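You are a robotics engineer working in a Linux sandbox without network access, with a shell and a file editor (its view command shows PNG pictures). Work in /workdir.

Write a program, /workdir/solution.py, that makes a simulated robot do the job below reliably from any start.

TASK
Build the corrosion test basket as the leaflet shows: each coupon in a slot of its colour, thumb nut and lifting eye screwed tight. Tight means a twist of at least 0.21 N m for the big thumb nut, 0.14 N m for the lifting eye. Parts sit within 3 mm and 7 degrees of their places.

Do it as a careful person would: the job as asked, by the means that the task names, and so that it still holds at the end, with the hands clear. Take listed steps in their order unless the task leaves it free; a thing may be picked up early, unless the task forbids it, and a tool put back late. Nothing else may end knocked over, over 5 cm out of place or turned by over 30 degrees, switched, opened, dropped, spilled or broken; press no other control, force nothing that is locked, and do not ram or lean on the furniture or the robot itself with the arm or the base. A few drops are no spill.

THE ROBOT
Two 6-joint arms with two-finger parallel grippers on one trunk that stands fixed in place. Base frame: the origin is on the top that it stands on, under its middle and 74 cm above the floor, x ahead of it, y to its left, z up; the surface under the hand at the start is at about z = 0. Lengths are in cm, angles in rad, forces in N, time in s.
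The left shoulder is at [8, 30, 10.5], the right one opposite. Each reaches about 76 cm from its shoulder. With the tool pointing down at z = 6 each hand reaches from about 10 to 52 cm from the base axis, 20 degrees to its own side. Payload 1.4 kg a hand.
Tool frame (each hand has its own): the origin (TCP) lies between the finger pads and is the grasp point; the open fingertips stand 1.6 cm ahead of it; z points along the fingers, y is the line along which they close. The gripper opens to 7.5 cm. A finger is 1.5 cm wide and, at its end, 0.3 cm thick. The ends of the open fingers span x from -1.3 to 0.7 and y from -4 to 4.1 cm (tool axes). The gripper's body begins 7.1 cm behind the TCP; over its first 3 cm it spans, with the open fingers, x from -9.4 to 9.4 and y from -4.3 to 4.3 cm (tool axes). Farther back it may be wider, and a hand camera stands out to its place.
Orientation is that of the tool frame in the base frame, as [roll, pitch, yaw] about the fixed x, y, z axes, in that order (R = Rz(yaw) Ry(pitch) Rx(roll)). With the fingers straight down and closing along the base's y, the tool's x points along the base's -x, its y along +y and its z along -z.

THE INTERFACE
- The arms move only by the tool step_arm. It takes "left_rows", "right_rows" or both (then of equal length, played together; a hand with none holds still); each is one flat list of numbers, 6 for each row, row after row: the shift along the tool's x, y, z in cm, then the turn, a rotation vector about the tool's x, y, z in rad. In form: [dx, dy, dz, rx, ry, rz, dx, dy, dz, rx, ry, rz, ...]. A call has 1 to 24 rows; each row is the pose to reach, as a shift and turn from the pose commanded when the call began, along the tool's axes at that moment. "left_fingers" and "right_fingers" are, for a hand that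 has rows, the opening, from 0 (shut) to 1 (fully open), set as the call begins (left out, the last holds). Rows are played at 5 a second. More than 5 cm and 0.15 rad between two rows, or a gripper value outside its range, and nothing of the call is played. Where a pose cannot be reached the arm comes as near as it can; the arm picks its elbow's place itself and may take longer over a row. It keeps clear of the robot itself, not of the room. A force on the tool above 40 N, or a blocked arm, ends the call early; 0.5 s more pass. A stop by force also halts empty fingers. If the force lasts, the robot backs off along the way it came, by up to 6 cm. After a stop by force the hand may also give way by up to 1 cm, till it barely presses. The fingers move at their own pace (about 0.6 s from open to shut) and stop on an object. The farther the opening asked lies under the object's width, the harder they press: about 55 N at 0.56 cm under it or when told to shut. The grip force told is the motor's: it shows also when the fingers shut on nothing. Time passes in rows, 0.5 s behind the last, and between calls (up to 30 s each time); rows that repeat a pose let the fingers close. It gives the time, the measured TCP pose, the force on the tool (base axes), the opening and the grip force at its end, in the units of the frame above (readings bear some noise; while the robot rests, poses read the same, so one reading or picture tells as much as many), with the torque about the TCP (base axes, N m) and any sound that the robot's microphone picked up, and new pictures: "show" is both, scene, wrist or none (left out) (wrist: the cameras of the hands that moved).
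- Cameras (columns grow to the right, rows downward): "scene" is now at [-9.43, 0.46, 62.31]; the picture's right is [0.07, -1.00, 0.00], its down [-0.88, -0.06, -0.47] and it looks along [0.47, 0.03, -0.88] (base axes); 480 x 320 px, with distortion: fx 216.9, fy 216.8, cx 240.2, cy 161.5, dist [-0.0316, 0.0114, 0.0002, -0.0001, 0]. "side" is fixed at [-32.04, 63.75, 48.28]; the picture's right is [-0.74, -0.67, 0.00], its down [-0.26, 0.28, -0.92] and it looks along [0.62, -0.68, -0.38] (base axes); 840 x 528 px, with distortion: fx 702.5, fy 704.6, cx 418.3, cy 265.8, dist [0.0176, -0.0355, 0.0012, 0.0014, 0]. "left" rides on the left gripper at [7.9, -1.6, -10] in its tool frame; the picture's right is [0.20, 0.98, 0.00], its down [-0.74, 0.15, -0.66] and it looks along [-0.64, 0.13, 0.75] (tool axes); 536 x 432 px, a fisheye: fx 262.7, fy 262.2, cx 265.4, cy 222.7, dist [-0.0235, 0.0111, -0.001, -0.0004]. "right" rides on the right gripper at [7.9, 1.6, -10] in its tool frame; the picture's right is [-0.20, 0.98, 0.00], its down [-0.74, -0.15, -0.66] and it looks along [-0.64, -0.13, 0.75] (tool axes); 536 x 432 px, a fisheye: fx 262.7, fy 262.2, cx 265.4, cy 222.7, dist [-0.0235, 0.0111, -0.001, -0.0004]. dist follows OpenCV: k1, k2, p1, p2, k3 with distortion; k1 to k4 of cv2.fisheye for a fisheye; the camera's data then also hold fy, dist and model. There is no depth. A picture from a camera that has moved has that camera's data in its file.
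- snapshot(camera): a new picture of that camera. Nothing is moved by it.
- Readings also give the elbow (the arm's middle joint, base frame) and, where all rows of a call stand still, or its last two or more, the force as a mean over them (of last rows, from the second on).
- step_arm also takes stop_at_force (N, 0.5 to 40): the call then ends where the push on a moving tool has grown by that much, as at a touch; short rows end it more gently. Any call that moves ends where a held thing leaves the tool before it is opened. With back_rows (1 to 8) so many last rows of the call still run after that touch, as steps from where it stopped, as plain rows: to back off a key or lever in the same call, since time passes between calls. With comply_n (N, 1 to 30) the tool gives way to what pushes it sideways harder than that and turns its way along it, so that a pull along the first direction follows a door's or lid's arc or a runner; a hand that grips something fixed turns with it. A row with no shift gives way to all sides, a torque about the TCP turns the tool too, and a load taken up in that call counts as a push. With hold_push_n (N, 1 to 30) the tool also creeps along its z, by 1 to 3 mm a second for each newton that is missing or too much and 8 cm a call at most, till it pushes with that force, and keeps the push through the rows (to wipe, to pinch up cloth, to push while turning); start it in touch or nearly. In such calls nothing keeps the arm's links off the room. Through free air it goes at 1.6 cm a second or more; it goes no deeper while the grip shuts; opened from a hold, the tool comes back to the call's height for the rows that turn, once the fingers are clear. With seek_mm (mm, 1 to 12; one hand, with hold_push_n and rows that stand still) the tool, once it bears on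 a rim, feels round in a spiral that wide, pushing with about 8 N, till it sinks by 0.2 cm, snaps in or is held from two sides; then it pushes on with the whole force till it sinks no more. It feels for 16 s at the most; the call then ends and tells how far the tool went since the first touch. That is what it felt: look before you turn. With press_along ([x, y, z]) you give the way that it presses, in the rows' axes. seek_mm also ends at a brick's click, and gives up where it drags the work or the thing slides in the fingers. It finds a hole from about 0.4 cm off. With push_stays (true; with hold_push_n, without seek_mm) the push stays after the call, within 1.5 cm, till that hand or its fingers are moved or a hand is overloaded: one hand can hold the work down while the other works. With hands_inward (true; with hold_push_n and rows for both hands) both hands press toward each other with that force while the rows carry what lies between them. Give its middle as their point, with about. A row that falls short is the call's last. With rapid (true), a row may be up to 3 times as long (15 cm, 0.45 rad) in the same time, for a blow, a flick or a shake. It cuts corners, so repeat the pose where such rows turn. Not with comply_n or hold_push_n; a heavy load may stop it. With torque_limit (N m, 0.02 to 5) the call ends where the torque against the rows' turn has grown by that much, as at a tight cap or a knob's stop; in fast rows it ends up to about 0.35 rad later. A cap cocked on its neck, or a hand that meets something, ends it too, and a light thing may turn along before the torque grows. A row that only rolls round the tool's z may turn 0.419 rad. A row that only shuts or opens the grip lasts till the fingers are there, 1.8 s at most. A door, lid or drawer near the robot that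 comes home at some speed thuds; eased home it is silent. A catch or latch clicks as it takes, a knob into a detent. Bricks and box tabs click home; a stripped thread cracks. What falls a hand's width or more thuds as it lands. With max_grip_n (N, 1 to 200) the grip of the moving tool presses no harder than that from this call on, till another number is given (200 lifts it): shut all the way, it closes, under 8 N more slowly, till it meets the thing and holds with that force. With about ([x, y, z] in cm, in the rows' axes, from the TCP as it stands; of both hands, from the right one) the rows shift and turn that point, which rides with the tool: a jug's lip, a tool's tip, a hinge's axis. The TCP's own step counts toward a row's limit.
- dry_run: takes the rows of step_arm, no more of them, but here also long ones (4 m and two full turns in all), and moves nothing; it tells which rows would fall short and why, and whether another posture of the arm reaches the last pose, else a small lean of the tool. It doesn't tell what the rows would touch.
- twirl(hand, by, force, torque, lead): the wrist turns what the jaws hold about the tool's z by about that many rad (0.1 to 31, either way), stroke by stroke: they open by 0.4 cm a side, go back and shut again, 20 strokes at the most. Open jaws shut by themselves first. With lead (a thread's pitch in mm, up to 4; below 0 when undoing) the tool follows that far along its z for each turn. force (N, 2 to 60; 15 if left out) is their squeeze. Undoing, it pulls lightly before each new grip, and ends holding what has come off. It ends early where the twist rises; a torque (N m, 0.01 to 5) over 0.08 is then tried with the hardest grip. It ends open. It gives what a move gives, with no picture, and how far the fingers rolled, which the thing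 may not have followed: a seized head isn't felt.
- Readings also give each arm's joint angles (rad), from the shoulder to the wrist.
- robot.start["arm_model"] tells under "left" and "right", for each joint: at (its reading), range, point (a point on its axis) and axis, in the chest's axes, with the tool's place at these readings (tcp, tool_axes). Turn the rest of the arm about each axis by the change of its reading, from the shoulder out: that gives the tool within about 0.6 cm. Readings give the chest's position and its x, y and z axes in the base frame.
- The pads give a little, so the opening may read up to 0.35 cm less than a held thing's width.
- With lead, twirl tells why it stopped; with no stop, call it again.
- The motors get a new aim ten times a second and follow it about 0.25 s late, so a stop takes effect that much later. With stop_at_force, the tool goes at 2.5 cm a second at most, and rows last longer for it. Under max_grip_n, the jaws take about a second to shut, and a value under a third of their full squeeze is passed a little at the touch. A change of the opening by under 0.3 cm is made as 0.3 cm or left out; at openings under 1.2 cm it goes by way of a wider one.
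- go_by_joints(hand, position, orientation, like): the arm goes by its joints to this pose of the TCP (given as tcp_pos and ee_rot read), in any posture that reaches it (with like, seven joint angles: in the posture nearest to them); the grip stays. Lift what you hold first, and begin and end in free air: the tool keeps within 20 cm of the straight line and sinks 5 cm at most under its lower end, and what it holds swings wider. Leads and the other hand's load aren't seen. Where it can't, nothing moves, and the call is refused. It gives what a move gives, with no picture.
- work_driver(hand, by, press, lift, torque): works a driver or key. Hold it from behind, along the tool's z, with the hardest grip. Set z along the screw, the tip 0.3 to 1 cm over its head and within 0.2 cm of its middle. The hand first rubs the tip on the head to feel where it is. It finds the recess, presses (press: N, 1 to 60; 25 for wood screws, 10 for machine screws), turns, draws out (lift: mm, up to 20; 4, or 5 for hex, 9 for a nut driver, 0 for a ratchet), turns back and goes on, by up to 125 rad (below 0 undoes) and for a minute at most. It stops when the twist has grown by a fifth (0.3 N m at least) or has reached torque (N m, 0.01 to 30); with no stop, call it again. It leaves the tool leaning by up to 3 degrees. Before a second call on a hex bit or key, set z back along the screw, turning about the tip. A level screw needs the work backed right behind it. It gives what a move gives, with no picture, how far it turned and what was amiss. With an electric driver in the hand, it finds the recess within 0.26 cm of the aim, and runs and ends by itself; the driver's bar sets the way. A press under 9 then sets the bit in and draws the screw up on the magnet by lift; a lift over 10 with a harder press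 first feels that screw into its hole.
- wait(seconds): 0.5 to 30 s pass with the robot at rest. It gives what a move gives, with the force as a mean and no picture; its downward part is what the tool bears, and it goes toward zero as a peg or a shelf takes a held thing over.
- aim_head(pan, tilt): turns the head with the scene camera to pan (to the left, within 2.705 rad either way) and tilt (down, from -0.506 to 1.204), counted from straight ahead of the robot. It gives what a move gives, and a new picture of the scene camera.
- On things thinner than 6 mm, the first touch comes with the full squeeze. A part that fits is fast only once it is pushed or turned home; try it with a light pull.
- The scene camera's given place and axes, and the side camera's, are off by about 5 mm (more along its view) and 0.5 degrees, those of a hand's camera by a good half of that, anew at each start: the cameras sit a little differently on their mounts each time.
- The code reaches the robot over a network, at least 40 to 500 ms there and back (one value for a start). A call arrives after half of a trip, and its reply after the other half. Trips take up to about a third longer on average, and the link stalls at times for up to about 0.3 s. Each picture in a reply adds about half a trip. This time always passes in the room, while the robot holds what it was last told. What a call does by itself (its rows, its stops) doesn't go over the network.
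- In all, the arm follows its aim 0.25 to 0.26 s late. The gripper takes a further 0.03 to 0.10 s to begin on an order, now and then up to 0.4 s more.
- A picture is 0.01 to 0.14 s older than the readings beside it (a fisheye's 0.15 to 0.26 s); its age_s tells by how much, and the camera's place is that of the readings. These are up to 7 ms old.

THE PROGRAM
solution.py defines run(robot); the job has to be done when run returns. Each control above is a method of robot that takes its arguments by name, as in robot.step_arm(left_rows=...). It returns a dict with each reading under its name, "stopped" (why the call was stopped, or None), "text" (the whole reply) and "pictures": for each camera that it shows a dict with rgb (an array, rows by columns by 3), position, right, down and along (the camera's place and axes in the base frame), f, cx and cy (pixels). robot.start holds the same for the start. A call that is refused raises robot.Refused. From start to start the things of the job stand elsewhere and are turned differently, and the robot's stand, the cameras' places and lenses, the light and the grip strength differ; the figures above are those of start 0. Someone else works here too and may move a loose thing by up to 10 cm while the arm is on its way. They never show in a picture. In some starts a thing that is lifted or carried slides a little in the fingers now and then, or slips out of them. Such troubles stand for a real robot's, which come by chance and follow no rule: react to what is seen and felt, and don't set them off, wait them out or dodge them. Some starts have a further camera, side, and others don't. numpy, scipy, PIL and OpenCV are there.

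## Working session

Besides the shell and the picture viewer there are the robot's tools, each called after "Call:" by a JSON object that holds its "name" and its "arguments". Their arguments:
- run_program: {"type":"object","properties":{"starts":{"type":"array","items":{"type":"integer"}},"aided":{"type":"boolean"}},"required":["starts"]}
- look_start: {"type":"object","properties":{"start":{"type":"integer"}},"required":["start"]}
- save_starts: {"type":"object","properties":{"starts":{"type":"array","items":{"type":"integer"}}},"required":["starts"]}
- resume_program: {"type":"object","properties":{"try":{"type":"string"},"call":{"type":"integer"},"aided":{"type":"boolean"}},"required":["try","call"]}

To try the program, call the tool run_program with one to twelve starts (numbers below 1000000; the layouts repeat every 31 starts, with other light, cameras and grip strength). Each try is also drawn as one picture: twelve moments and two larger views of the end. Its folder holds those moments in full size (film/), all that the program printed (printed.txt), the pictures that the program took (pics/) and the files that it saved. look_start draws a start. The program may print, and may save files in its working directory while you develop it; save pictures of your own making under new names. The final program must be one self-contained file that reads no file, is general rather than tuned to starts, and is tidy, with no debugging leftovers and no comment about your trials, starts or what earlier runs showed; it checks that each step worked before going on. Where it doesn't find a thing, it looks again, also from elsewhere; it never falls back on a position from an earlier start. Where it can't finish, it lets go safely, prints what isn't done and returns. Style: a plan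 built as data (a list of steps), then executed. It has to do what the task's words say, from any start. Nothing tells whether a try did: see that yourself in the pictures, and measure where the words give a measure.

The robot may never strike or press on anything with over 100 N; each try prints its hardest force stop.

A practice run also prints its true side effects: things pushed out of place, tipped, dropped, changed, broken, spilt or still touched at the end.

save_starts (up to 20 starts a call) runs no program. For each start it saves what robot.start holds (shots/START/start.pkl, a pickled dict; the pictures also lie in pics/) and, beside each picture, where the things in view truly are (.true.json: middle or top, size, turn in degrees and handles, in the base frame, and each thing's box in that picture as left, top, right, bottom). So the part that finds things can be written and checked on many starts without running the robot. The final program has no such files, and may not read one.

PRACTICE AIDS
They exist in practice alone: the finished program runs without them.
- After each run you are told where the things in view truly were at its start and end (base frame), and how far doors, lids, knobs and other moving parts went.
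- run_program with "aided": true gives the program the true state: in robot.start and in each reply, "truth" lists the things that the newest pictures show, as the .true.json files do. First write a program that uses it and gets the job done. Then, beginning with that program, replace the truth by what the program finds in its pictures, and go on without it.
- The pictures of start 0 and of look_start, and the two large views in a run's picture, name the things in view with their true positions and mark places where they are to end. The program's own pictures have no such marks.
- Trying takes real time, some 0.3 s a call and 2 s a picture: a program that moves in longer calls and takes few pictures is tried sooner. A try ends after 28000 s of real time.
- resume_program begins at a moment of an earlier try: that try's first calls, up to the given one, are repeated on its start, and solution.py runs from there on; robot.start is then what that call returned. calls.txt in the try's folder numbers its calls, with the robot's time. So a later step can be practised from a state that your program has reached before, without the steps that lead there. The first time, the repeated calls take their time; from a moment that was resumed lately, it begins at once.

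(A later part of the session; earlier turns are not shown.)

View /workdir/scratch/m1.png

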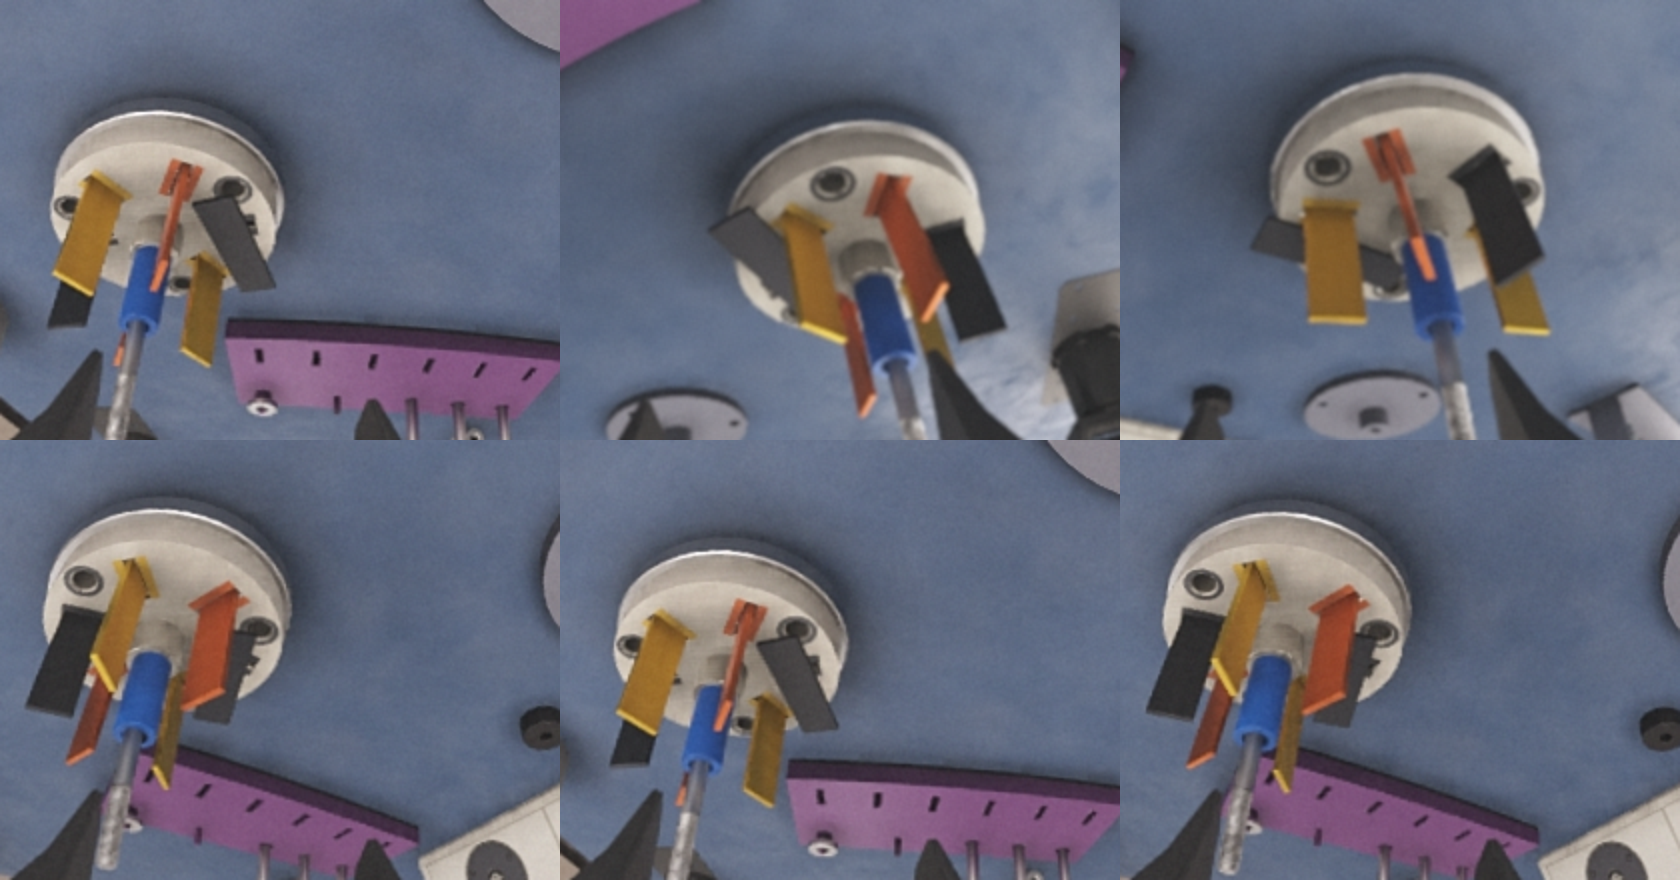

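```bash
cd /workdir && cat src/g_bench.py; cat src/e3_fallen.py; cat scratch/t2.py
```

```text
# ---------------------------------------------------------------- what is on the bench

RACK_SEATS = {
    **{f"coupon {i + 1}": ("coupon", at(4.2 * i - 10.5, 3.0, 0.4, PI / 2)) for i in range(6)},
    **{f"guard rod {i + 1}": ("guard", at(2.1 + 4.2 * i, -3.2, 0.4)) for i in range(3)},
    "washer": ("washer", at(-10.5, -3.2, 2.8)),
}
BENCH_TOP = (*cylinder(200, -5, 0), 0)
MAST = [(*cylinder(5.4, 0, 5.5), 0), (*cylinder(4.4, 0, 12), 0), (*cylinder(3.2, 0, 60, -1.0), 0)]
# The bases of the mast and of the arms, as they show in pictures.
BASES = [(*cylinder(4.8, 0, 4.0), 0), (*cylinder(3.0, 0, 10, -0.8), 0)] + [
    row for x, y, _ in SHOULDERS.values()
    for row in ((*cylinder(5.0, 0, 15, x, y), 0), (x, y, 3.7, 10.1, 0, 0, 0.4, 0))]
# What stands on the bench besides the parts is low; farther ahead stand leaflets, which are taller and lean back.
CLUTTER_HEIGHT, LEAFLETS_FROM, LEAFLET_HEIGHT, LEAFLET_LEAN = 17.0, 42.0, 30.0, 0.4
PARKED = np.array([1.5, 0.0, 1.35, 1.3, 0, 0])
UPPER_ARMS = {side: (*cylinder(3.8, 0, 42, x, y + 2 * np.sign(y)), 0) for side, (x, y, _) in SHOULDERS.items()}
# An arm balks where its hand comes within 1 or 2 cm of these blocks.
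KEEP_OFF = [row for x, y, _ in SHOULDERS.values()
            for row in ((*cylinder(5.0, 0, 15, x, y), 0), (x, y, 0, 8, 2.7, 0, 4, 0))]
MARGINS = (3.0, 2.2, 1.2, 0.7, 0.3)


class Bench:
    """The arms, the things as last seen, and ways to move among them."""

    def __init__(self, robot):
        self.robot = robot
        self.calibration = Calibration()
        self.arms = {side: Arm(robot, side, self.calibration) for side in SHOULDERS}
        self.things = {}
        self.clutter = np.full(MAP.shape[:2], 99.0)
        self.random = np.random.default_rng(0)

    def add(self, name, T):
        """Notes a thing that rests on the bench, roughly in the pose T."""
        thing = self.things[name] = self.things.get(name) or Thing(name, name, T)
        thing.local, thing.bearer, thing.sighted = T, None, False
        thing.posture = inv(at(*thing.middle[:2], 0, yaw_of(T))) @ T
        if name in Calibration.LANDMARKS:
            self.calibration.put(name, T)
        if name == "rack" and "washer" not in self.things:
            self.things.update({part: Thing(part, kind, seat, thing) for part, (kind, seat) in RACK_SEATS.items()})
        return thing

    def borne_by(self, bearer):
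        return [thing for thing in self.things.values() if thing.bearer is bearer]

    def held(self):
        return next((thing for thing in self.things.values() if thing.held), None)

    def family(self, thing):
        return [thing] + [member for child in self.borne_by(thing) for member in self.family(child)]

    def load_of(self, arm):
        return [member for held in self.borne_by(arm) for member in self.family(held)]

    def obstacles(self, arm=None, but=()):
        """The blocks that are in the way, with the parked arm if they are asked for the other one."""
        standing = [thing for thing in self.things.values() if thing not in but and thing.root.bearer is None]
        parked = [(*cylinder(7.5, 0, 42, x, y), 0) for side, (x, y, _) in SHOULDERS.items() if arm and side != arm.side]
        fixed = [BENCH_TOP] + MAST + BASES + KEEP_OFF + parked
        return np.array(fixed + [row for thing in standing for row in thing.blocks()])

    def tops(self, thing, xy):
        """The flat blocks on which a small part may rest near this place, the bench top first."""
        flat = np.array([row for row in self.obstacles(but=[thing]) if max(row[3:5]) > 5 and 0.5 < row[6] < 4])
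        return np.r_[[BENCH_TOP], flat[distances(np.r_[xy, 1.0], flat) < 4]]

    def free_for(self, thing):
        """The cells where a small part may be. One that stood on the bench at first may have passed for clutter."""
        return (self.clutter > 3.0) | (thing.kind in LOOKS)

    def balls(self, arm, gap):
        """The hand and what it holds as balls in the tool's axes."""
        balls = [hand_balls(arm.side, gap)]
        for thing in self.load_of(arm):
            own = thing.balls()
            balls.append(np.c_[apply(inv(arm.pose) @ thing.pose, own[:, :3]), own[:, 3]])
        return np.concatenate(balls)

    def room(self, poses, balls, blocks):
        """For each pose, how far each ball stays from the blocks and the clutter."""
        points = balls[:, :3] @ np.swapaxes(poses[:, :3, :3], 1, 2) + poses[:, None, :3, 3]
        low, high = points.min((0, 1)) - 5, points.max((0, 1)) + 5
        size = blocks[:, 2:5].sum(1)[:, None]
        near = ((blocks[:, :2] + size > low[:2]) & (blocks[:, :2] - size < high[:2])).all(1) & (blocks[:, 6] > low[2])
        x, y, z = np.moveaxis(points, -1, 0)
        footing = np.stack([np.clip(LEAFLETS_FROM, x - LEAFLET_LEAN * np.abs(z), x), y], -1)
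        above = z - np.where(x > LEAFLETS_FROM, LEAFLET_HEIGHT, CLUTTER_HEIGHT)
        free = np.hypot(self.clutter[cells_of(footing)], np.maximum(above, 0))
        if near.any():
            free = np.minimum(free, distances(points.astype(np.float32), blocks[near].astype(np.float32)).min(2))
        return free - balls[:, 3]

    def leeway(self, poses, balls):
        """For each pose, less than 1 where the hand comes so near an arm's base that its arm may balk."""
        points = balls[:, :3] @ np.swapaxes(poses[:, :3, :3], 1, 2) + poses[:, None, :3, 3]
        room = distances(points.astype(np.float32), np.array(KEEP_OFF, np.float32)).min(2) - balls[:, 3]
        return np.interp(room.min(1), (0, 2.2, 4), (0.1, 0.5, 1))

    def route(self, arm, goal, gap, margin):
        """Joint angles to pass on the way to the tool pose goal: straight there, or by way of places higher up.

        The way keeps the margin from everything, except near its ends. None if there is no such way."""
        balls, blocks = self.balls(arm, gap), self.obstacles(arm)
        first, last = arm.joints, arm.solve(goal)
        ends = arm.pose_at([first, last])
        room = self.room(ends, balls, blocks)

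        def free(a, b):
            count = int(norm((b - a) * JOINT_LEVERS) / 1.0) + 2
            poses = arm.pose_at(np.linspace(a, b, count))
            away = np.linalg.norm(poses[:, None, :3, 3] - ends[:, :3, 3], axis=2)
            needed = np.minimum(margin, (np.minimum(room, 1.0).min(1) - 0.2 + 0.09 * margin * away).min(1))
            return all((self.room(poses[i::4], balls, blocks).min(1) >= needed[i::4]).all()
                       for i in range(min(4, count)))

        def above(T, q, rise):
            for lean in (0, 10, 20, 30, 45, 60):
                raised = moved(T, rise * UP)
                raised[:3, :3] = pose(rotvec=polar(lean * DEG, q[0] - PI / 2))[:3, :3] @ T[:3, :3]
                if arm.slack(raised) > 0.05:
                    return [arm.joints_at(raised)]
            return []

        def anywhere(q):
            turn = q[0] + self.random.normal(0, 0.3)
            place = SHOULDERS[arm.side] + polar(self.random.uniform(18, 42), turn, self.random.uniform(4, 20))
            T = tool(place, turn + self.random.uniform(-1, 1), self.random.uniform(0.3, 0.9))
            return [arm.joints_at(T)] if arm.slack(T) > 0.05 else []

        if free(first, last):
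            return [last]
        outs, ins = [first], [last]
        for rise in (2, 4, 7, 11, 16, 22) + (None,) * 60:
            for near, far, T in ((outs, ins, ends[0]), (ins, outs, ends[1])):
                for q in above(T, near[0], rise) if rise else anywhere(near[0]):
                    parent = next((way for way in near if free(way[-6:], q)), None)
                    if parent is None:
                        continue
                    near.append(np.r_[parent, q])
                    for other in far:
                        if free(q, other[-6:]):
                            a, b = (near[-1], other) if near is outs else (other, near[-1])
                            return list(a.reshape(-1, 6)[1:]) + list(b.reshape(-1, 6)[::-1])
        return None

    def make_way_for(self, arm):
        for other in self.arms.values():
            if other is not arm:
                self.park(other)

    def go(self, arm, goal, opening=None):
        """Brings the tool to the pose goal, clear of everything, with the other arm out of the way."""
        self.make_way_for(arm)
        self.travel(arm, goal, opening)

    def travel(self, arm, goal, opening=None, widest=2.2):
        routes = (self.route(arm, goal, max(arm.gap, opening or 0), margin) for margin in MARGINS if margin <= widest)
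        route, path, last = next(filter(None, routes), None), [], arm.joints
        if route is None:
            arm.shunned.append(arm.reading_for(arm.solve(goal)))
            raise Trouble(f"the {arm.side} arm finds no free way")
        for q in route:
            count = int(norm((q - last) * JOINT_LEVERS) / (3.0 if arm.load > 8 else 5.5)) + 2
            path += list(last + np.outer(0.5 - 0.5 * np.cos(np.arange(1, count + 1) * PI / count), q - last))
            last = q
        arm.parked = False
        arm.follow(np.array(path), opening=opening)

    def approach(self, arm, goal):
        """A short move, in a straight line if nothing is in the way."""
        self.make_way_for(arm)
        start = arm.pose
        poses = np.array([between(start, goal, share) for share in np.linspace(0, 1, 12)])
        if arm.slack(poses).min() > 0 and self.room(poses, self.balls(arm, arm.gap), self.obstacles(arm)).min() > 0.1:
            if norm(goal[:3, 3] - start[:3, 3]) > 1.5:
                arm.straight(goal)
        else:
            self.travel(arm, goal, widest=1.2)

    def withdraw(self, arm, T, rise):
        """Takes the open fingers off what they held at the tool pose T: upward, or backward if that is freer."""
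        balls, blocks, options = self.balls(arm, arm.gap), self.obstacles(arm), []
        for way in (UP, UP - T[:3, 2], -T[:3, 2], -T[:3, 2] * [1, 1, 0] + 0.01 * UP):
            poses = np.array([moved(T, way / norm(way) * far) for far in np.linspace(0.3, rise, 8)])
            poses = poses[np.cumprod(arm.slack(poses) > 0) > 0]
            if len(poses):
                room = self.room(poses, balls, blocks).min(1)
                merit = min(room.min(), 0.25) * 10 + min(room[-1], 1.0) + len(poses) / 8 - 0.05 * len(options)
                options.append((merit, poses[-1]))
        if options:
            arm.straight(max(options, key=lambda option: option[0])[1], T, pace=0.8)

    def park(self, arm):
        if not arm.parked:
            self.travel(arm, arm.pose_at(PARKED * [1 if arm.side == "left" else -1, 1, 1, 1, 1, 1]), widest=3.0)
            arm.parked = True



# ---------------------------------------------------------------- finding a small part, however it lies

COLOURS = {"rack": set(), "sleeve": {"blue"}, "coupon": {"warm", "dark"}, "nut": {"dark"},
           "carrier": {"white", "warm", "dark"},
           **{kind: {"white", "grey"} for kind in ("foot", "keeper", "guard", "washer", "eye")}}


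def skin(kind, count=300):
    """Points spread over a part's surface, and normals as long as the area that each stands for."""
    hulls = [ConvexHull(corners(*row)) for row in KINDS[kind][1]]
    triangles = np.concatenate([hull.points[hull.simplices] for hull in hulls])
    normals = np.concatenate([hull.equations[:, :3] for hull in hulls])
    areas = np.linalg.norm(np.cross(triangles[:, 1] - triangles[:, 0], triangles[:, 2] - triangles[:, 0]), axis=1) / 2
    chosen = np.searchsorted(np.cumsum(areas), (np.arange(count) + 0.5) / count * areas.sum())
    shares = np.random.default_rng(0).dirichlet((1, 1, 1), count)
    return (shares[..., None] * triangles[chosen]).sum(1), normals[chosen] * areas.sum() / count


def patches(survey, kind, free, near):
    """Free places that show about as much of a part's colours as the part would; those near a given place first."""
    mask = (survey.mask(1.0, *COLOURS[kind]) & free).astype(np.uint8)
    _, _, stats, middles = cv2.connectedComponentsWithStats(cv2.morphologyEx(mask, cv2.MORPH_OPEN, np.ones((2, 2))))
    ratios = stats[1:, cv2.CC_STAT_AREA] * CELL ** 2 / (np.linalg.norm(skin(kind)[1], axis=1).sum() / 3)
    places = MAP_CORNER + CELL * middles[1:, ::-1]
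    likeness = np.minimum(ratios, 2 / ratios).clip(0, 1) / (1 + np.linalg.norm(places - near[:2], axis=1) / 25)
    return [places[i] for i in np.argsort(-likeness) if likeness[i] > 0.08]


class Silhouettes:
    """Finds the pose in which a part covers most of its own colours, and least of others, in a few surveys."""

    def __init__(self, kind, surveys, free):
        self.kind, self.free, self.random = kind, free, np.random.default_rng(0)
        self.points, self.normals = skin(kind)
        worth = np.array([(name in COLOURS[kind]) - (name in BACKGROUND) for name in Survey.NAMES], np.float32)
        self.pictures = [(survey.view, cv2.GaussianBlur(worth[survey.colours], (0, 0), 0.8)) for survey in surveys]

    def match(self, places, every=1):
        """For each place, the solid angle of the part's colours less that of others, and the whole solid angle.

        The lower half of an upright guard rod does not count: it mirrors what the rod stands on."""
        poses, net, whole = lain(self.kind, places), 0.0, 0.0
        counts = (poses[:, 2, 2, None] < 0.99) | (self.points[::every, 2] > 4.0) | (self.kind != "guard")
        for view, worth in self.pictures:
            T = inv(view.pose) @ poses
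            axes = np.swapaxes(T[:, :3, :3], 1, 2)
            points = self.points[::every] @ axes + T[:, None, :3, 3]
            facing = np.maximum(-(self.normals[::every] @ axes * points).sum(2), 0)
            angles = counts * facing / np.linalg.norm(points, axis=2) ** 3
            uv = view.pixels(points).astype(np.float32)
            net += (angles * cv2.remap(worth, uv[..., 0], uv[..., 1], cv2.INTER_LINEAR)).sum(1)
            whole += angles.sum(1)
        return net, whole

    def climb(self, places, spread, top):
        """Breeds the best free places over a block with ever smaller changes. Returns the best one and its match."""
        for round_number in range(14):
            over = distances(places[:, :3] * [1, 1, 0] + top[6] * UP, top[None])[:, 0] < 0.7
            net = self.match(places, 3 if round_number < 7 else 1)[0]
            best = places[np.argsort(-net - (over & self.free[cells_of(places)]))[:25]]
            changes = self.random.normal(size=(175, 6)) * spread * 0.8 ** round_number
            places = np.r_[best, np.repeat(best, 7, 0) + changes]
        return best[0], *np.ravel(self.match(best[:1]))

    def find(self, xy, tops, span):
        """The part's pose within span of xy, leaning or resting on a top (the bench first), and how well it matches."""
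        scatter = lambda place, spread: place + self.random.uniform(-1, 1, (1500, 6)) * spread
        level, options = np.array([0.4, 0.4, 0, 0.2, 0, 0]), []
        for top in tops:
            for height, tilt, roll in RESTS[self.kind]:
                spread = [span + height * (not tilt)] * 2 + [0, PI, 0, 0]
                place = self.climb(scatter([*xy, top[6] + height, 0, tilt, roll], spread), level, top)[0]
                options += [self.climb(scatter(place + [0, 0, 0, half, 0, 0], level)[:200], level / 2, top)
                            for half in (0, PI)]
        place, net, whole = max(options, key=lambda option: option[1])
        if self.kind in ("coupon", "guard") and len(self.pictures) > 1:
            loose = np.array([1, 1, 1, 0.5, 0.5, 0.5 * (self.kind == "coupon")])
            places = np.r_[scatter(place, 2 * loose), scatter([*xy, 3, 0, 1, 0], [2, 2, 2, PI, 0.7, PI * loose[5]])]
            leaning = self.climb(places, 0.4 * loose, tops[0])
            lowest = apply(lain(self.kind, leaning[0]), self.points)[:, 2].min()
            if leaning[1] > 1.2 * net and -0.8 < lowest < tops[:, 6].max() + 0.8:
                place, net, whole = leaning
        return lain(self.kind, place), net / whole
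exec(open('/workdir/dev/insp.py').read())
Dev.logf=open('/dev/null','w'); fit=_fit
kind=sys.argv[1]; done={}
for run,c0,c1,name,xy,nfit,t in cases(os.environ.get('RUNS','04[1-9]_*')):
    if not name.startswith(tuple(kind.split(','))): continue
    key=(run,name,round(xy[0]/1.5),round(xy[1]/1.5))
    if key in done: continue
    done[key]=1
    eyes,thing,shots,truth=load(run,c0,c1,name,xy,nfit)
    l=[u for u in loose(truth,thing.kind) if norm(np.array(u['centre'][:2])-xy)<11]
    if not l and len(sys.argv)<3: continue
    bench=eyes.bench; tops=bench.tops(thing,xy); free=bench.free_for(thing)
    if not l and not free[cells_of(xy)]: continue
    bench.add(name,at_rest(thing.kind,at(*xy,tops[:,6].max()))[0])
    S=[]; sights=[]
    for arm,pic in shots:
        v=posed(arm,pic); S.append(eyes.single_out(eyes.survey(arm),thing,.25)); sights.append((v,eyes.screens(arm,[thing],SUNK)))
    sil=Silhouettes(thing.kind,S,free); T,m=sil.find(xy,tops,4.0)
    d=lambda:f'{thing.middle} t{tilt_of(thing.pose)/DEG:.0f} r{np.arcsin(abs(thing.pose[2,0]))/DEG:.0f}'
    bench.add(name,T); out=f'{run[-3:]} {c0} {name[:5]} TRUE {[(u["centre"],u["tilt"]) for u in l]} sil {m:.2f} {d()}'
    if m>.3:
        if thing.kind=='coupon':
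            eyes.find_lean(sights,thing)
            if norm(thing.pose-T)>1e-6: out+=' LEAN '+d()
        ok=eyes.see(arm,v,thing); out+=f' see {ok} {thing.middle}'
        if ok and l:
            step=next(s for s in PLAN if s.part==name); base=bench.things[step.on]
            for a in bench.arms.values(): a.__dict__.pop('look',None)
            g=Planner(bench).choose(thing,Goal(base.pose@step.seat,base,step.depth+.8)); out+=' '+_desc(g)
    print(out,flush=True)
```

```bash
cd /workdir && cat src/h_plan.py; sed -n '/^class Survey/,$p' src/e2_survey.py
```

```text
# ---------------------------------------------------------------- choosing grips

PAD = np.array([0.05, 0.0, 1.1])
YAWS = np.arange(24) * 15 * DEG
# A part's weight and the squeeze that holds it (N), and after how many steps of yaw it looks the same again.
TRAITS = {"foot": (12.3, 60, 24), "carrier": (3.3, 60, 24), "sleeve": (0.0, 60, 1), "coupon": (0.3, 35, 12),
          "guard": (0.4, 35, 1), "keeper": (1.0, 35, 8), "washer": (0.0, 35, 1), "nut": (0.4, 35, 1),
          "eye": (0.4, 60, 1)}


class Handle:
    """Ways to hold a kind of part where it is so wide: for each height and lean, one at each yaw of the tool.

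    The heights are the fingertips' on a part that stands. With clearance they are the pads', and the fingers reach
    no farther than that past the axis of a part that lies. Keyed parts are held at those yaws only. A handle that is
    not final serves only to move the part on the bench. All holds may be turned together on the part."""

    def __init__(self, kind, heights, width, keyed=range(24), leans=range(-30, 51, 10), clearance=None, final=True,
                 turn=np.eye(4)):
        self.width, self.final = width, final
        self.weight, self.squeeze, self.symmetry = TRAITS[kind]
        self.hover = KINDS[kind][1][-1][-1] - min(heights) + 1.2
        self.press = 0.4 * (kind == "washer" or (clearance or 1) < 0.6)
        holds = [self.hold(height, lean * DEG, clearance) for height in heights for lean in leans]
        self.holds = np.array([[turn @ at(0, 0, 0, yaw) @ hold for yaw in YAWS] for hold in holds])
        balls = hand_balls("left", width + 1.8)
        points = balls[:, :3] @ np.swapaxes(self.holds[..., :3, :3], -1, -2) + self.holds[..., None, :3, 3]
        room = distances(points, np.array(Thing(kind, kind, np.eye(4)).blocks())).min(-1) - balls[:, 3]
        self.usable = (room / needed_room(balls)).min(-1) > 0.7
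        self.usable[:, [i for i in range(24) if i not in keyed]] = False

    @staticmethod
    def hold(height, lean, clearance):
        T = tool(height * UP, 0, lean) @ pose(-PAD)
        if clearance is None:
            return moved(T, (0.45 * np.cos(lean) + 0.62 * abs(np.sin(lean))) * UP)
        reach = np.max(np.sign(lean) * apply(T, FINGER_BALLS[:, :3])[:, 0] + FINGER_BALLS[:, 3])
        return moved(T, (-np.sign(lean) * max(reach + 0.07 - clearance, 0), 0, 0))

    def fits(self, gap):
        """Whether fingers that have shut to this gap hold the part."""
        return gap > 0.06 and abs(gap - self.width + 0.08) < 0.35


def needed_room(balls):
    """The fingertips may come closer to things than the rest of the hand."""
    return 0.12 + 0.07 * np.linalg.norm(balls[:, :3] - PAD, axis=1) * (balls[:, 2] < 0.5)


STANDING_HANDLES = {
    "foot": Handle("foot", [10.5], 0.8),
    "carrier": Handle("carrier", [2.05], 2.4, leans=(-25, -20, -15, 0, 15, 30, 45)),
    "sleeve": Handle("sleeve", [2.3], 1.8),
    "coupon": Handle("coupon", [5.4], 0.3, (0, 12), range(-30, 51, 5)),
    "guard": Handle("guard", [5.6], 1.0),
    "keeper": Handle("keeper", [1.05], 2.4),
    "washer": Handle("washer", [0.1], 2.5),
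    "nut": Handle("nut", [0.25], 3.2),
}
ACROSS = (57, 65, 75, 90, 105, 120, -50, -57, -65, -75, -90, -105, -120)
LYING_HANDLES = {
    "sleeve": [Handle("sleeve", [2.9], 1.8, (6, 18), ACROSS, 0.9)],
    "coupon": [Handle("coupon", [5.9, 3.5], 2.0, (6, 18), ACROSS, 0.15),
               Handle("coupon", [5.9, 6.4], 2.0, (6, 18), range(-30, 31, 10), np.inf),
               Handle("coupon", [5.9], 0.3, (0, 12), ACROSS, 1.0),
               Handle("coupon", [0.0], 7.0, (6, 18), ACROSS, 0.15, final=False, turn=pose(3.5 * UP, (0, PI / 2, 0)))],
    "guard": [Handle("guard", [5.9, 3.8, 1.5], 1.0, (6, 18), ACROSS, 0.5)],
    "eye": [Handle("eye", [EYE_RING], 3.1, (6, 18), (80, 85, 90, 100, 110), np.inf),
            Handle("eye", [0.9], 2.1, (5, 6, 7, 17, 18, 19), (*range(-140, -59, 10), *range(60, 141, 10)), np.inf,
                   final=False)],
}
TURNING_HANDLES = {
    "nut": STANDING_HANDLES["nut"],
    "eye": Handle("eye", [0.8], 2.1, (0, 12), range(-10, 21, 5), np.inf),
}
STROKE_GAP = 5.2
BEST_STATION = np.array([21.0, 1.0])


def penalty(merit):
    """What a grip of this merit costs when ways of doing the whole job are compared."""
    return (2.6 - merit) ** 2 + 8 * max(1 - merit, 0) if merit else 50


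class Goal:
    """A pose for a part on a bearer (None: the bench), reached from rise above. No grip for it beats its worth."""

    def __init__(self, T, bearer, rise, worth=3.0):
        self.pose, self.bearer, self.rise, self.worth = T, bearer, rise, worth
        self.merits = {}


class Grip:
    """An arm, a handle, one of its holds (the tool's pose in the part's axes), and the part's pose and bearer to be."""

    def __init__(self, merit, arm=None, handle=None, hold=None, goal=None, bearer=None):
        self.merit, self.arm, self.handle, self.hold, self.goal, self.bearer = merit, arm, handle, hold, goal, bearer


def best_of(grips):
    return max(grips, key=lambda grip: grip.merit, default=Grip(0.0))


class Planner:
    """Finds the arm and the grip that suit a part both where it is and where it is to go."""

    def __init__(self, bench):
        self.bench = bench

    def merits(self, arm, thing, tools, width, spare, rise):
        """How well each tool pose suits a grip of this width, opened by spare and reached from rise above; 0: not.

        Fingertips that already hold the thing may graze what lies under it."""
        slack = np.minimum(arm.slack(tools), arm.slack(moved(tools, rise * UP)))
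        spare_slack = slack - (0.04 if rise else -0.015)
        merits, reached = np.zeros(len(tools)), spare_slack > 0
        if reached.any():
            balls = np.r_[hand_balls(arm.side, min(width + spare, Arm.OPEN)), finger_balls(width)]
            room = self.bench.room(tools[reached], balls, self.bench.obstacles(arm, self.bench.family(thing)))
            ratio = room / needed_room(balls)
            tips, rest = ratio[:, balls[:, 2] > 0.5].min(1), ratio[:, balls[:, 2] <= 0.5].min(1)
            lean = np.arccos(np.clip(-tools[reached, 2, 2], -1, 1))
            ease = np.minimum(slack[reached] / 0.2, 1) + np.minimum(rest / 2, 1) + 0.6 - 0.5 * lean
            ease *= np.interp(spare_slack[reached], (0, 0.055), (0.05, 1))
            ease *= self.bench.leeway(tools[reached], balls)
            ease *= (tips > (-1.0 if thing.held else 0.3)) * min((Arm.OPEN - width) / 1.5, 1)
            merits[reached] = np.maximum(ease, 0) * np.clip((rest - 0.4) / 0.5, 0, 1) ** 2
        return merits

    def rate(self, arm, thing, handle, T, rise, wanted, spare):
        """The merits of the handle's wanted holds on the thing at pose T."""
        merits = np.zeros(wanted.shape)
        merits[wanted] = self.merits(arm, thing, T @ handle.holds[wanted], handle.width, spare, rise)
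        return merits

    @staticmethod
    def handles(thing, T):
        return LYING_HANDLES[thing.kind] if tilt_of(T) > 0.3 else [STANDING_HANDLES[thing.kind]]

    def picks(self, arm, thing, handle, T, wanted=True):
        return self.rate(arm, thing, handle, T, 3.0 if tilt_of(T) > 0.3 else handle.hover, handle.usable & wanted, 1.8)

    def places(self, arm, thing, handle, goal):
        """The merits of the handle's holds at the goal, for each turn of the part that looks the same there."""
        if (arm, handle) not in goal.merits:
            shifts = range(0, 24, handle.symmetry if goal.bearer else 24)
            wanted = np.any([np.roll(handle.usable, shift, 1) for shift in shifts], 0)
            wanted &= handle.final or not goal.bearer
            merits = np.minimum(self.rate(arm, thing, handle, goal.pose, goal.rise, wanted, 0.9), goal.worth)
            goal.merits[arm, handle] = np.array([np.roll(merits, -shift, 1) for shift in shifts])
        return goal.merits[arm, handle]

    def direct(self, thing, goals, T=None):
        """The best grip for taking the thing from where it is, or from the pose T, straight to one of the goals."""
        T, grips = thing.grounded if T is None else T, []
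        for arm in self.bench.arms.values() if goals else ():
            for handle in self.handles(thing, T):
                places = [self.places(arm, thing, handle, goal) for goal in goals]
                picks = self.picks(arm, thing, handle, T, np.concatenate(places).any(0))
                for goal, merits in zip(goals, places):
                    least = np.minimum(picks, merits)
                    merits = (least > 0) * (0.7 * least + 0.15 * (picks + merits))
                    turn, row, yaw = np.unravel_index(merits.argmax(), merits.shape)
                    grips.append(Grip(min(merits.max(), goal.worth), arm, handle, handle.holds[row, yaw],
                                      goal.pose @ at(0, 0, 0, YAWS[turn * handle.symmetry]), goal.bearer))
        return best_of(grips)

    def as_held(self, thing, goal, rise):
        """Of the poses that look the same as the goal, the best one for a thing as it is held; None if none will do."""
        goals = np.array([goal @ at(0, 0, 0, yaw) for yaw in YAWS[::thing.bearer.handle.symmetry]])
        merits = self.merits(thing.bearer, thing, goals @ inv(thing.local), thing.bearer.handle.width, 0.9, rise)
        return goals[merits.argmax()] if merits.any() else None

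    def free_places(self, radius, but):
        """Places between the arms where a thing of this radius can stand, and the room around it there."""
        places = np.array([(x, y, 0.5) for x in np.arange(12, 42, 1.5) for y in np.arange(-24, 24.1, 1.5)])
        blocks = self.bench.obstacles(but=but)[1:]
        blocks[:, 5] = 0
        room = np.minimum(distances(places, blocks).min(1), self.bench.clutter[cells_of(places)] - 2) - radius
        return places[room > 1.2, :2], room[room > 1.2]

    def detour(self, thing, goals, aside=0.0):
        """The best grip for putting the thing down, at least aside from the first goal, where it can go on from."""
        radius = max(thing.shape[0][4], 2.5, thing.shape[-1][-1] / 2)
        spots, room = self.free_places(radius, self.bench.family(thing))
        reach = np.array([np.linalg.norm(spots - shoulder[:2], axis=1) for shoulder in SHOULDERS.values()])
        order = np.argsort(np.maximum(reach.max(0), 38) - 2 * np.minimum(room, 6))
        best, tried = Grip(0.0), []
        for spot in spots[order]:
            if len(tried) == 12 or best.merit > 1.5:
                break
            if norm(spot - goals[0].pose[:2, 3]) > aside and all(norm(spot - other) > 5 for other in tried):
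                tried.append(spot)
                stops = [Goal(T, None, 3.0, 0.85 * self.direct(thing, goals, T).merit)
                         for yaw in YAWS[::2] for T in at_rest(thing.kind, at(*spot, 0, yaw))]
                best = best_of([best, self.direct(thing, [stop for stop in stops if stop.worth > best.merit])])
        return best

    def way(self, thing, goal):
        """The first grip on the thing's way to the goal: straight there, or by a seat in the rack or the bench."""
        rack, goals = self.bench.things["rack"], [goal]
        if self.direct(thing, goals).merit < 1.2 and thing.kind in ("coupon", "guard"):
            taken = [part.local[:3, 3] for part in self.bench.borne_by(rack)]
            goals += [Goal(rack.pose @ seat, rack, 2.2, 0.85 * self.direct(thing, [goal], rack.pose @ seat).merit)
                      for kind, seat in RACK_SEATS.values()
                      if kind == thing.kind and all(norm(seat[:3, 3] - place) > 1 for place in taken)]
        grip = self.direct(thing, goals)
        return best_of([grip, self.detour(thing, goals)]) if grip.merit < 1.2 and thing.bearer is None else grip

    def choose(self, thing, goal):
        """The first grip on the best way to the goal, with either end for its top if the thing's ends are alike."""
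        grip = self.way(thing, goal)
        if thing.lying and thing.kind in REVERSIBLE:
            thing.reverse()
            other = self.way(thing, goal)
            if other.merit > grip.merit:
                return other
            thing.reverse()
        return grip

    def stroke(self, thing, T):
        """The best arm and hold for half turns of a part at T; the hold is the one in the middle of the stroke."""
        handle, grips = TURNING_HANDLES[thing.kind], []
        for arm in self.bench.arms.values():
            wanted = np.tile(handle.usable.any(1)[:, None], 24)
            merits = self.rate(arm, thing, handle, T, 0.0, wanted, STROKE_GAP - handle.width)
            merits = np.min([np.roll(merits, shift, 1) for shift in range(-6, 7)], 0)
            grips.append(Grip(merits.max(), arm, handle, handle.holds.reshape(-1, 4, 4)[merits.argmax()]))
        return best_of(grips)

    def viewpoints(self, thing, arms):
        """Arms and tool poses for a clear look at a thing, the best first and each well apart from the others."""
        bench, target, options = self.bench, thing.middle, []
        whole = bench.family(thing if thing.slotted else thing.root)
        others = [other for other in bench.things.values() if other not in whole]
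        solids = [solid for other in others for solid in other.solids(other.pose)]
        marks = (apply(thing.pose, thing.balls()[:, :3]) if thing.lying or thing.slotted else target[None]) + 0.5 * UP
        back = {"rack": 17, "foot": 15, "carrier": 11, "keeper": 11}.get(thing.kind, 8) + 4 * (not thing.sighted)
        choices = np.array([(yaw * DEG, lean * DEG, aside)
                            for yaw in range(-90, 91, 15) for lean in range(0, 61, 10) for aside in (0, 0.5, -0.5)])
        for arm in arms:
            tools = np.array([tool(target, heading(arm.side, target) + yaw, lean) @ at(0, aside * (back + 10), -back)
                              for yaw, lean, aside in choices])
            slack = arm.slack(tools)
            room = bench.room(tools, bench.balls(arm, Arm.OPEN), bench.obstacles(arm)).min(1)
            merit = (np.minimum(slack / 0.3, 1) + np.minimum(room / 5, 1) - np.abs(choices - [0, 0.35, 0]) @ [0.2, 1, 2]
                     - 0.02 * norm(target - SHOULDERS[arm.side]) - 0.6 * arm.parked)
            for i in np.flatnonzero((slack > 0.08) & (room > 2.3)):
                eye = (tools[i] @ arm.mount)[:3, 3]
                unseen = np.mean([hidden(eye, marks, solids, margin) for margin in (0.2, 1.0)])
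                options.append((merit[i] - 4 * max(unseen, thing.deceives(eye)), arm, tools[i]))
        chosen = []
        for _, arm, T in sorted(options, key=lambda option: -option[0]):
            if all(norm((T @ arm.mount - S @ other.mount)[:3, 3]) > 9 for other, S in chosen):
                chosen.append((arm, T))
        return chosen

    def aiming_poses(self, arm, thing, entry):
        """Tool poses near the part's entry from which the camera sees past what the hand holds, the best first.

        The end of a slender part should show against the bare bench."""
        bench, options = self.bench, []
        asides = (7.5, 10.5, 13.5) if thing.shape[0][4] > 3 else (0.5, 2.5, 4.0, 5.5)
        standing = [solid for other in bench.things.values() if not other.held for solid in other.solids(other.pose)]
        shifts = [polar(aside, yaw, rise) for aside in asides for yaw in YAWS[::2] for rise in (1.6, 3.0)]
        tools = np.array([moved(entry, shift) @ inv(thing.local) for shift in shifts])
        room = bench.room(tools, bench.balls(arm, arm.gap), bench.obstacles(arm)).min(1)
        marks = [polar(5.6, yaw, 2.0) for yaw in YAWS[::2]] + [z * UP for z in (6, 9, 12, 14.5)]
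        marks = np.r_[apply(bench.things["foot"].pose, marks), [entry[:3, 3]] * 4]
        for T, shift, slack, free in zip(tools, shifts, arm.slack(tools), room):
            if slack > 0.03 and free > 0.3:
                camera = T @ arm.mount
                solids = [solid_at(T, solid) for solid in hand_solids(arm.gap)] + thing.solids(T @ thing.local)
                ahead = apply(inv(camera), marks)
                clear = ~hidden(camera[:3, 3], marks, solids, 0.2) & (np.hypot(*ahead.T[:2]) < 1.1 * ahead[:, 2])
                merit = 5 * min(clear.mean(), 0.75) + min(slack / 0.2, 1) + min(free, 1) - 0.13 * norm(shift)
                if thing.kind in ("coupon", "guard"):
                    ends = apply(T @ thing.local, np.outer([-1.5, -0.7, 0, 1, 2.5], UP))
                    merit -= hidden(camera[:3, 3], ends, standing, 0.4).mean()
                    merit -= hidden(camera[:3, 3], 3 * ends[:3] - 2 * camera[:3, 3], standing, 0.4).mean()
                options.append((merit, T))
        chosen = []
        for _, T in sorted(options, key=lambda option: -option[0]):
            if all(norm((T - other)[:3, 3]) > 3 for other in chosen):
                chosen.append(T)
        return chosen

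    def rehearse(self, steps, station, limit):
        """The cost of the steps with the foot at this station; gives up at the limit."""
        things, cost = self.bench.things, 1.5 * max(17 - station[0, 3], 0)
        before = [(thing, thing.local, thing.bearer) for thing in things.values()]
        things["foot"].local = station
        for step in steps:
            if cost >= limit:
                break
            thing = things[step.part]
            goal = Goal(things[step.on].pose @ step.seat, things[step.on], step.depth + 0.8)
            if step.action == "screw":
                merit = self.stroke(thing, goal.pose).merit
            else:
                merit = self.direct(thing, [goal]).merit
                by_detour = 0.45 * max(merits.max() for merits in goal.merits.values())
                if merit < by_detour and thing.bearer is None:
                    liftable = max(self.picks(arm, thing, handle, thing.grounded).max() for arm, handle in goal.merits)
                    merit = max(merit, min(0.45 * liftable, by_detour))
            thing.local, thing.bearer = step.seat, things[step.on]
            cost += penalty(merit)
        for thing, local, bearer in before:
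            thing.local, thing.bearer = local, bearer
        return cost

    def clearing(self, steps):
        """A part that lies where the foot would stand best, and a grip that moves it aside; None if there is none."""
        things = self.bench.things
        gap = lambda step: norm(things[step.part].middle[:2] - BEST_STATION) - things[step.part].shape[0][4]
        for step in sorted((step for step in steps if step.action == "fit"), key=gap):
            thing = things[step.part]
            if thing.bearer is None and gap(step) < 9:
                goal = Goal(at(*BEST_STATION) @ step.seat, things[step.on], step.depth + 0.8)
                grip = self.detour(thing, [goal], 11 + thing.shape[0][4])
                if grip.merit > 0.85:
                    return thing, grip
        return None

    def station(self, steps):
        """Where to build: a grip that moves the foot there (None where it stands well as it is), and the cost."""
        foot = self.bench.things["foot"]
        spots, room = self.free_places(6.0, [foot])
        left, right = (np.linalg.norm(spots - shoulder[:2], axis=1) for shoulder in SHOULDERS.values())
        awkward = (np.maximum(left - 35, 0) + np.maximum(right - 32, 0) + np.maximum(26 - np.minimum(left, right), 0)
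                   + np.maximum(18 - spots[:, 0], 0) + np.maximum(3 - room, 0))
        best, least, tried = None, self.rehearse(steps, foot.pose, np.inf) - 1.0, []
        moving = lambda grip: 0.3 * penalty(grip.merit)
        for spot in spots[np.argsort(awkward)]:
            if len(tried) >= (5 if least < 5.5 else 12 if least < 9 else 30):
                break
            if all(norm(spot - other) > 3.5 for other in tried):
                tried.append(spot)
                for yaws in YAWS.reshape(6, 4).T:
                    goals = [Goal(at(*spot, 0, yaw_of(foot.pose) + yaw), None, 5.5) for yaw in yaws]
                    grips = [grip for grip in (self.direct(foot, [goal]) for goal in goals) if grip.merit]
                    if grips:
                        grip = min(grips, key=lambda one: moving(one) + self.rehearse(steps[:1], one.goal, np.inf))
                        cost = moving(grip) + self.rehearse(steps, grip.goal, least - moving(grip))
                        if cost < least:
                            best, least = grip, cost
        return best, least


class Survey:
    """A view with each pixel put to a colour of the palette, or marked as part of a known thing."""

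    NAMES = list(PALETTE) + ["known"]

    def __init__(self, view):
        self.view = view
        logs = np.log(cv2.GaussianBlur(view.rgb, (0, 0), 0.5) + 4)
        rows, cols, inside = self.pixels_of(0.0)
        top = logs[rows, cols][inside]
        blueness = top[:, 2] - top[:, 0]
        bench = np.median(top[blueness > np.percentile(blueness, 97) - 0.15], 0)
        red, green, blue = np.moveaxis(logs - bench, -1, 0)
        self.tones = np.stack([green, red - blue, green - blue], -1)
        misfit = (((self.tones[:, :, None] - list(PALETTE.values())) * TONE_WEIGHTS) ** 2).sum(-1)
        self.colours = misfit.argmin(-1).astype(np.uint8)

    def ignore_unchanged(self, earlier):
        """Marks the pixels that look as they did in an earlier survey from the same place."""
        change = cv2.GaussianBlur(self.tones - earlier.tones, (0, 0), 0.8) * TONE_WEIGHTS
        self.colours[np.linalg.norm(change, axis=2) < 0.1] = self.NAMES.index("known")

    def pixels_of(self, height):
        uv = self.view.project(np.dstack([MAP, np.full(MAP.shape[:2], height)]))
        rows, cols = (np.clip(np.rint(uv[..., 1 - i]).astype(int), 0, self.view.rgb.shape[i] - 1) for i in range(2))
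        return rows, cols, self.view.inside(uv)

    def among(self, names):
        return np.isin(np.arange(len(self.NAMES)), [self.NAMES.index(name) for name in names])[self.colours]

    def cover(self, points, but=()):
        """Marks the pixels that the hull of these points covers, but for those of some colours."""
        if (apply(inv(self.view.pose), points)[:, 2] > 0).all():
            hull = cv2.convexHull(np.rint(self.view.project(points)).astype(np.int32))
            inside = cv2.fillConvexPoly(np.zeros_like(self.colours), hull, 1) > 0
            self.colours[inside & ~self.among(but)] = self.NAMES.index("known")

    def explain(self, blocks, margin=0.7, but=()):
        for row in blocks:
            self.cover(corners(*row, margin), but)

    def ignore_wide(self, point, width):
        """Marks whatever is neither bench nor rack, and would be wider than this at the distance of the point."""
        radius = width / 2 * self.view.focal[0] / norm(point - self.view.pose[:3, 3])
        solid = ~self.among((*BACKGROUND, "known"))
        cores = cv2.distanceTransform(solid.astype(np.uint8), cv2.DIST_L2, 5) > radius
        near = cv2.distanceTransform((~cores).astype(np.uint8), cv2.DIST_L2, 5) < 1.6 * radius
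        self.colours[near & solid] = self.NAMES.index("known")

    def mask(self, height, *names):
        """The map's cells that show one of these colours."""
        rows, cols, inside = self.pixels_of(height)
        return self.among(names)[rows, cols] & inside

    def share(self, height, radius, *names):
        kernel = disc(radius).astype(np.float32)
        return cv2.filter2D(self.mask(height, *names).astype(np.float32), -1, kernel / kernel.sum())

    def likeness(self, kind, top):
        """How much each cell looks like a thing of this kind, built on up to top, with bare bench around it."""
        height, radius, groups = (top, 5.4, BUILT_ON) if top else LOOKS[kind]
        unknown = np.maximum(1 - self.share(height, radius, "known"), 0.3)
        within = np.prod([np.minimum(self.share(level, radius, *names) / unknown / least, 1)
                          for least, *names in groups for level in {height, LOOKS[kind][0]}], 0)
        within *= 0.3 + 0.7 * unknown
        middle = self.share(height, radius + 0.5, *{name for _, *names in groups for name in names})
        if kind == "rack":
            return within * middle
        inner, outer = disc(radius + 1.0).sum(), disc(radius + 2.6).sum()
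        bare = [self.share(height, radius + more, "bench", "shade", "blue")
                + 0.65 * self.share(height, radius + more, "known") for more in (1.0, 2.6)]
        around = (bare[1] * outer - bare[0] * inner) / (outer - inner)
        return within * (0.7 + 0.3 * middle) * np.clip((around - 0.4) / 0.5, 0.2, 1)

    def candidates(self, kind, top=None, count=4):
        """Places where a thing of this kind may stand, the likeliest first, with their likeness."""
        likeness, found = self.likeness(kind, top) * IN_REACH, []
        while len(found) < count and likeness.max() > 0.1:
            cell = np.unravel_index(likeness.argmax(), likeness.shape)
            found.append((self.rack_at(MAP[cell]) if kind == "rack" else at(*MAP[cell]), likeness[cell]))
            likeness[np.linalg.norm(MAP - MAP[cell], axis=2) < 2 * LOOKS[kind][1] + 1] = 0
        return found

    def rack_at(self, xy):
        purple = cv2.morphologyEx(self.mask(1.8, "purple").astype(np.uint8), cv2.MORPH_OPEN, disc(0.5))
        patches = cv2.connectedComponents(cv2.morphologyEx(purple, cv2.MORPH_CLOSE, disc(2.0)))[1]
        points = MAP[(patches == patches[cells_of(xy)]) & (purple > 0)]
        middle, (length, width), degrees = cv2.minAreaRect(np.r_[points, [xy]].astype(np.float32))
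        return at(*middle, 0, wrap(degrees * DEG + (PI / 2 if width > length else 0), PI))

    def is_bare(self, xy):
        return self.share(0.8, 1.2, "bench", "shade")[cells_of(xy)] > 0.95

    def clutter(self):
        """Each cell's distance from whatever stands on the bench, ahead of the robot, and is not known."""
        taken = self.mask(0.0, *self.NAMES[2:-1]) & (MAP[..., 0] > 16)
        taken = cv2.morphologyEx(taken.astype(np.uint8), cv2.MORPH_OPEN, disc(0.9))
        return CELL * cv2.distanceTransform(1 - taken, cv2.DIST_L2, 5)
```

Call:
{"name": "save_starts", "arguments": {"starts": [254]}}

```text
shots/254: start.pkl, pics/000_scene.true.json, pics/000_right.true.json, pics/000_left.true.json, pics/000_side.true.json
```

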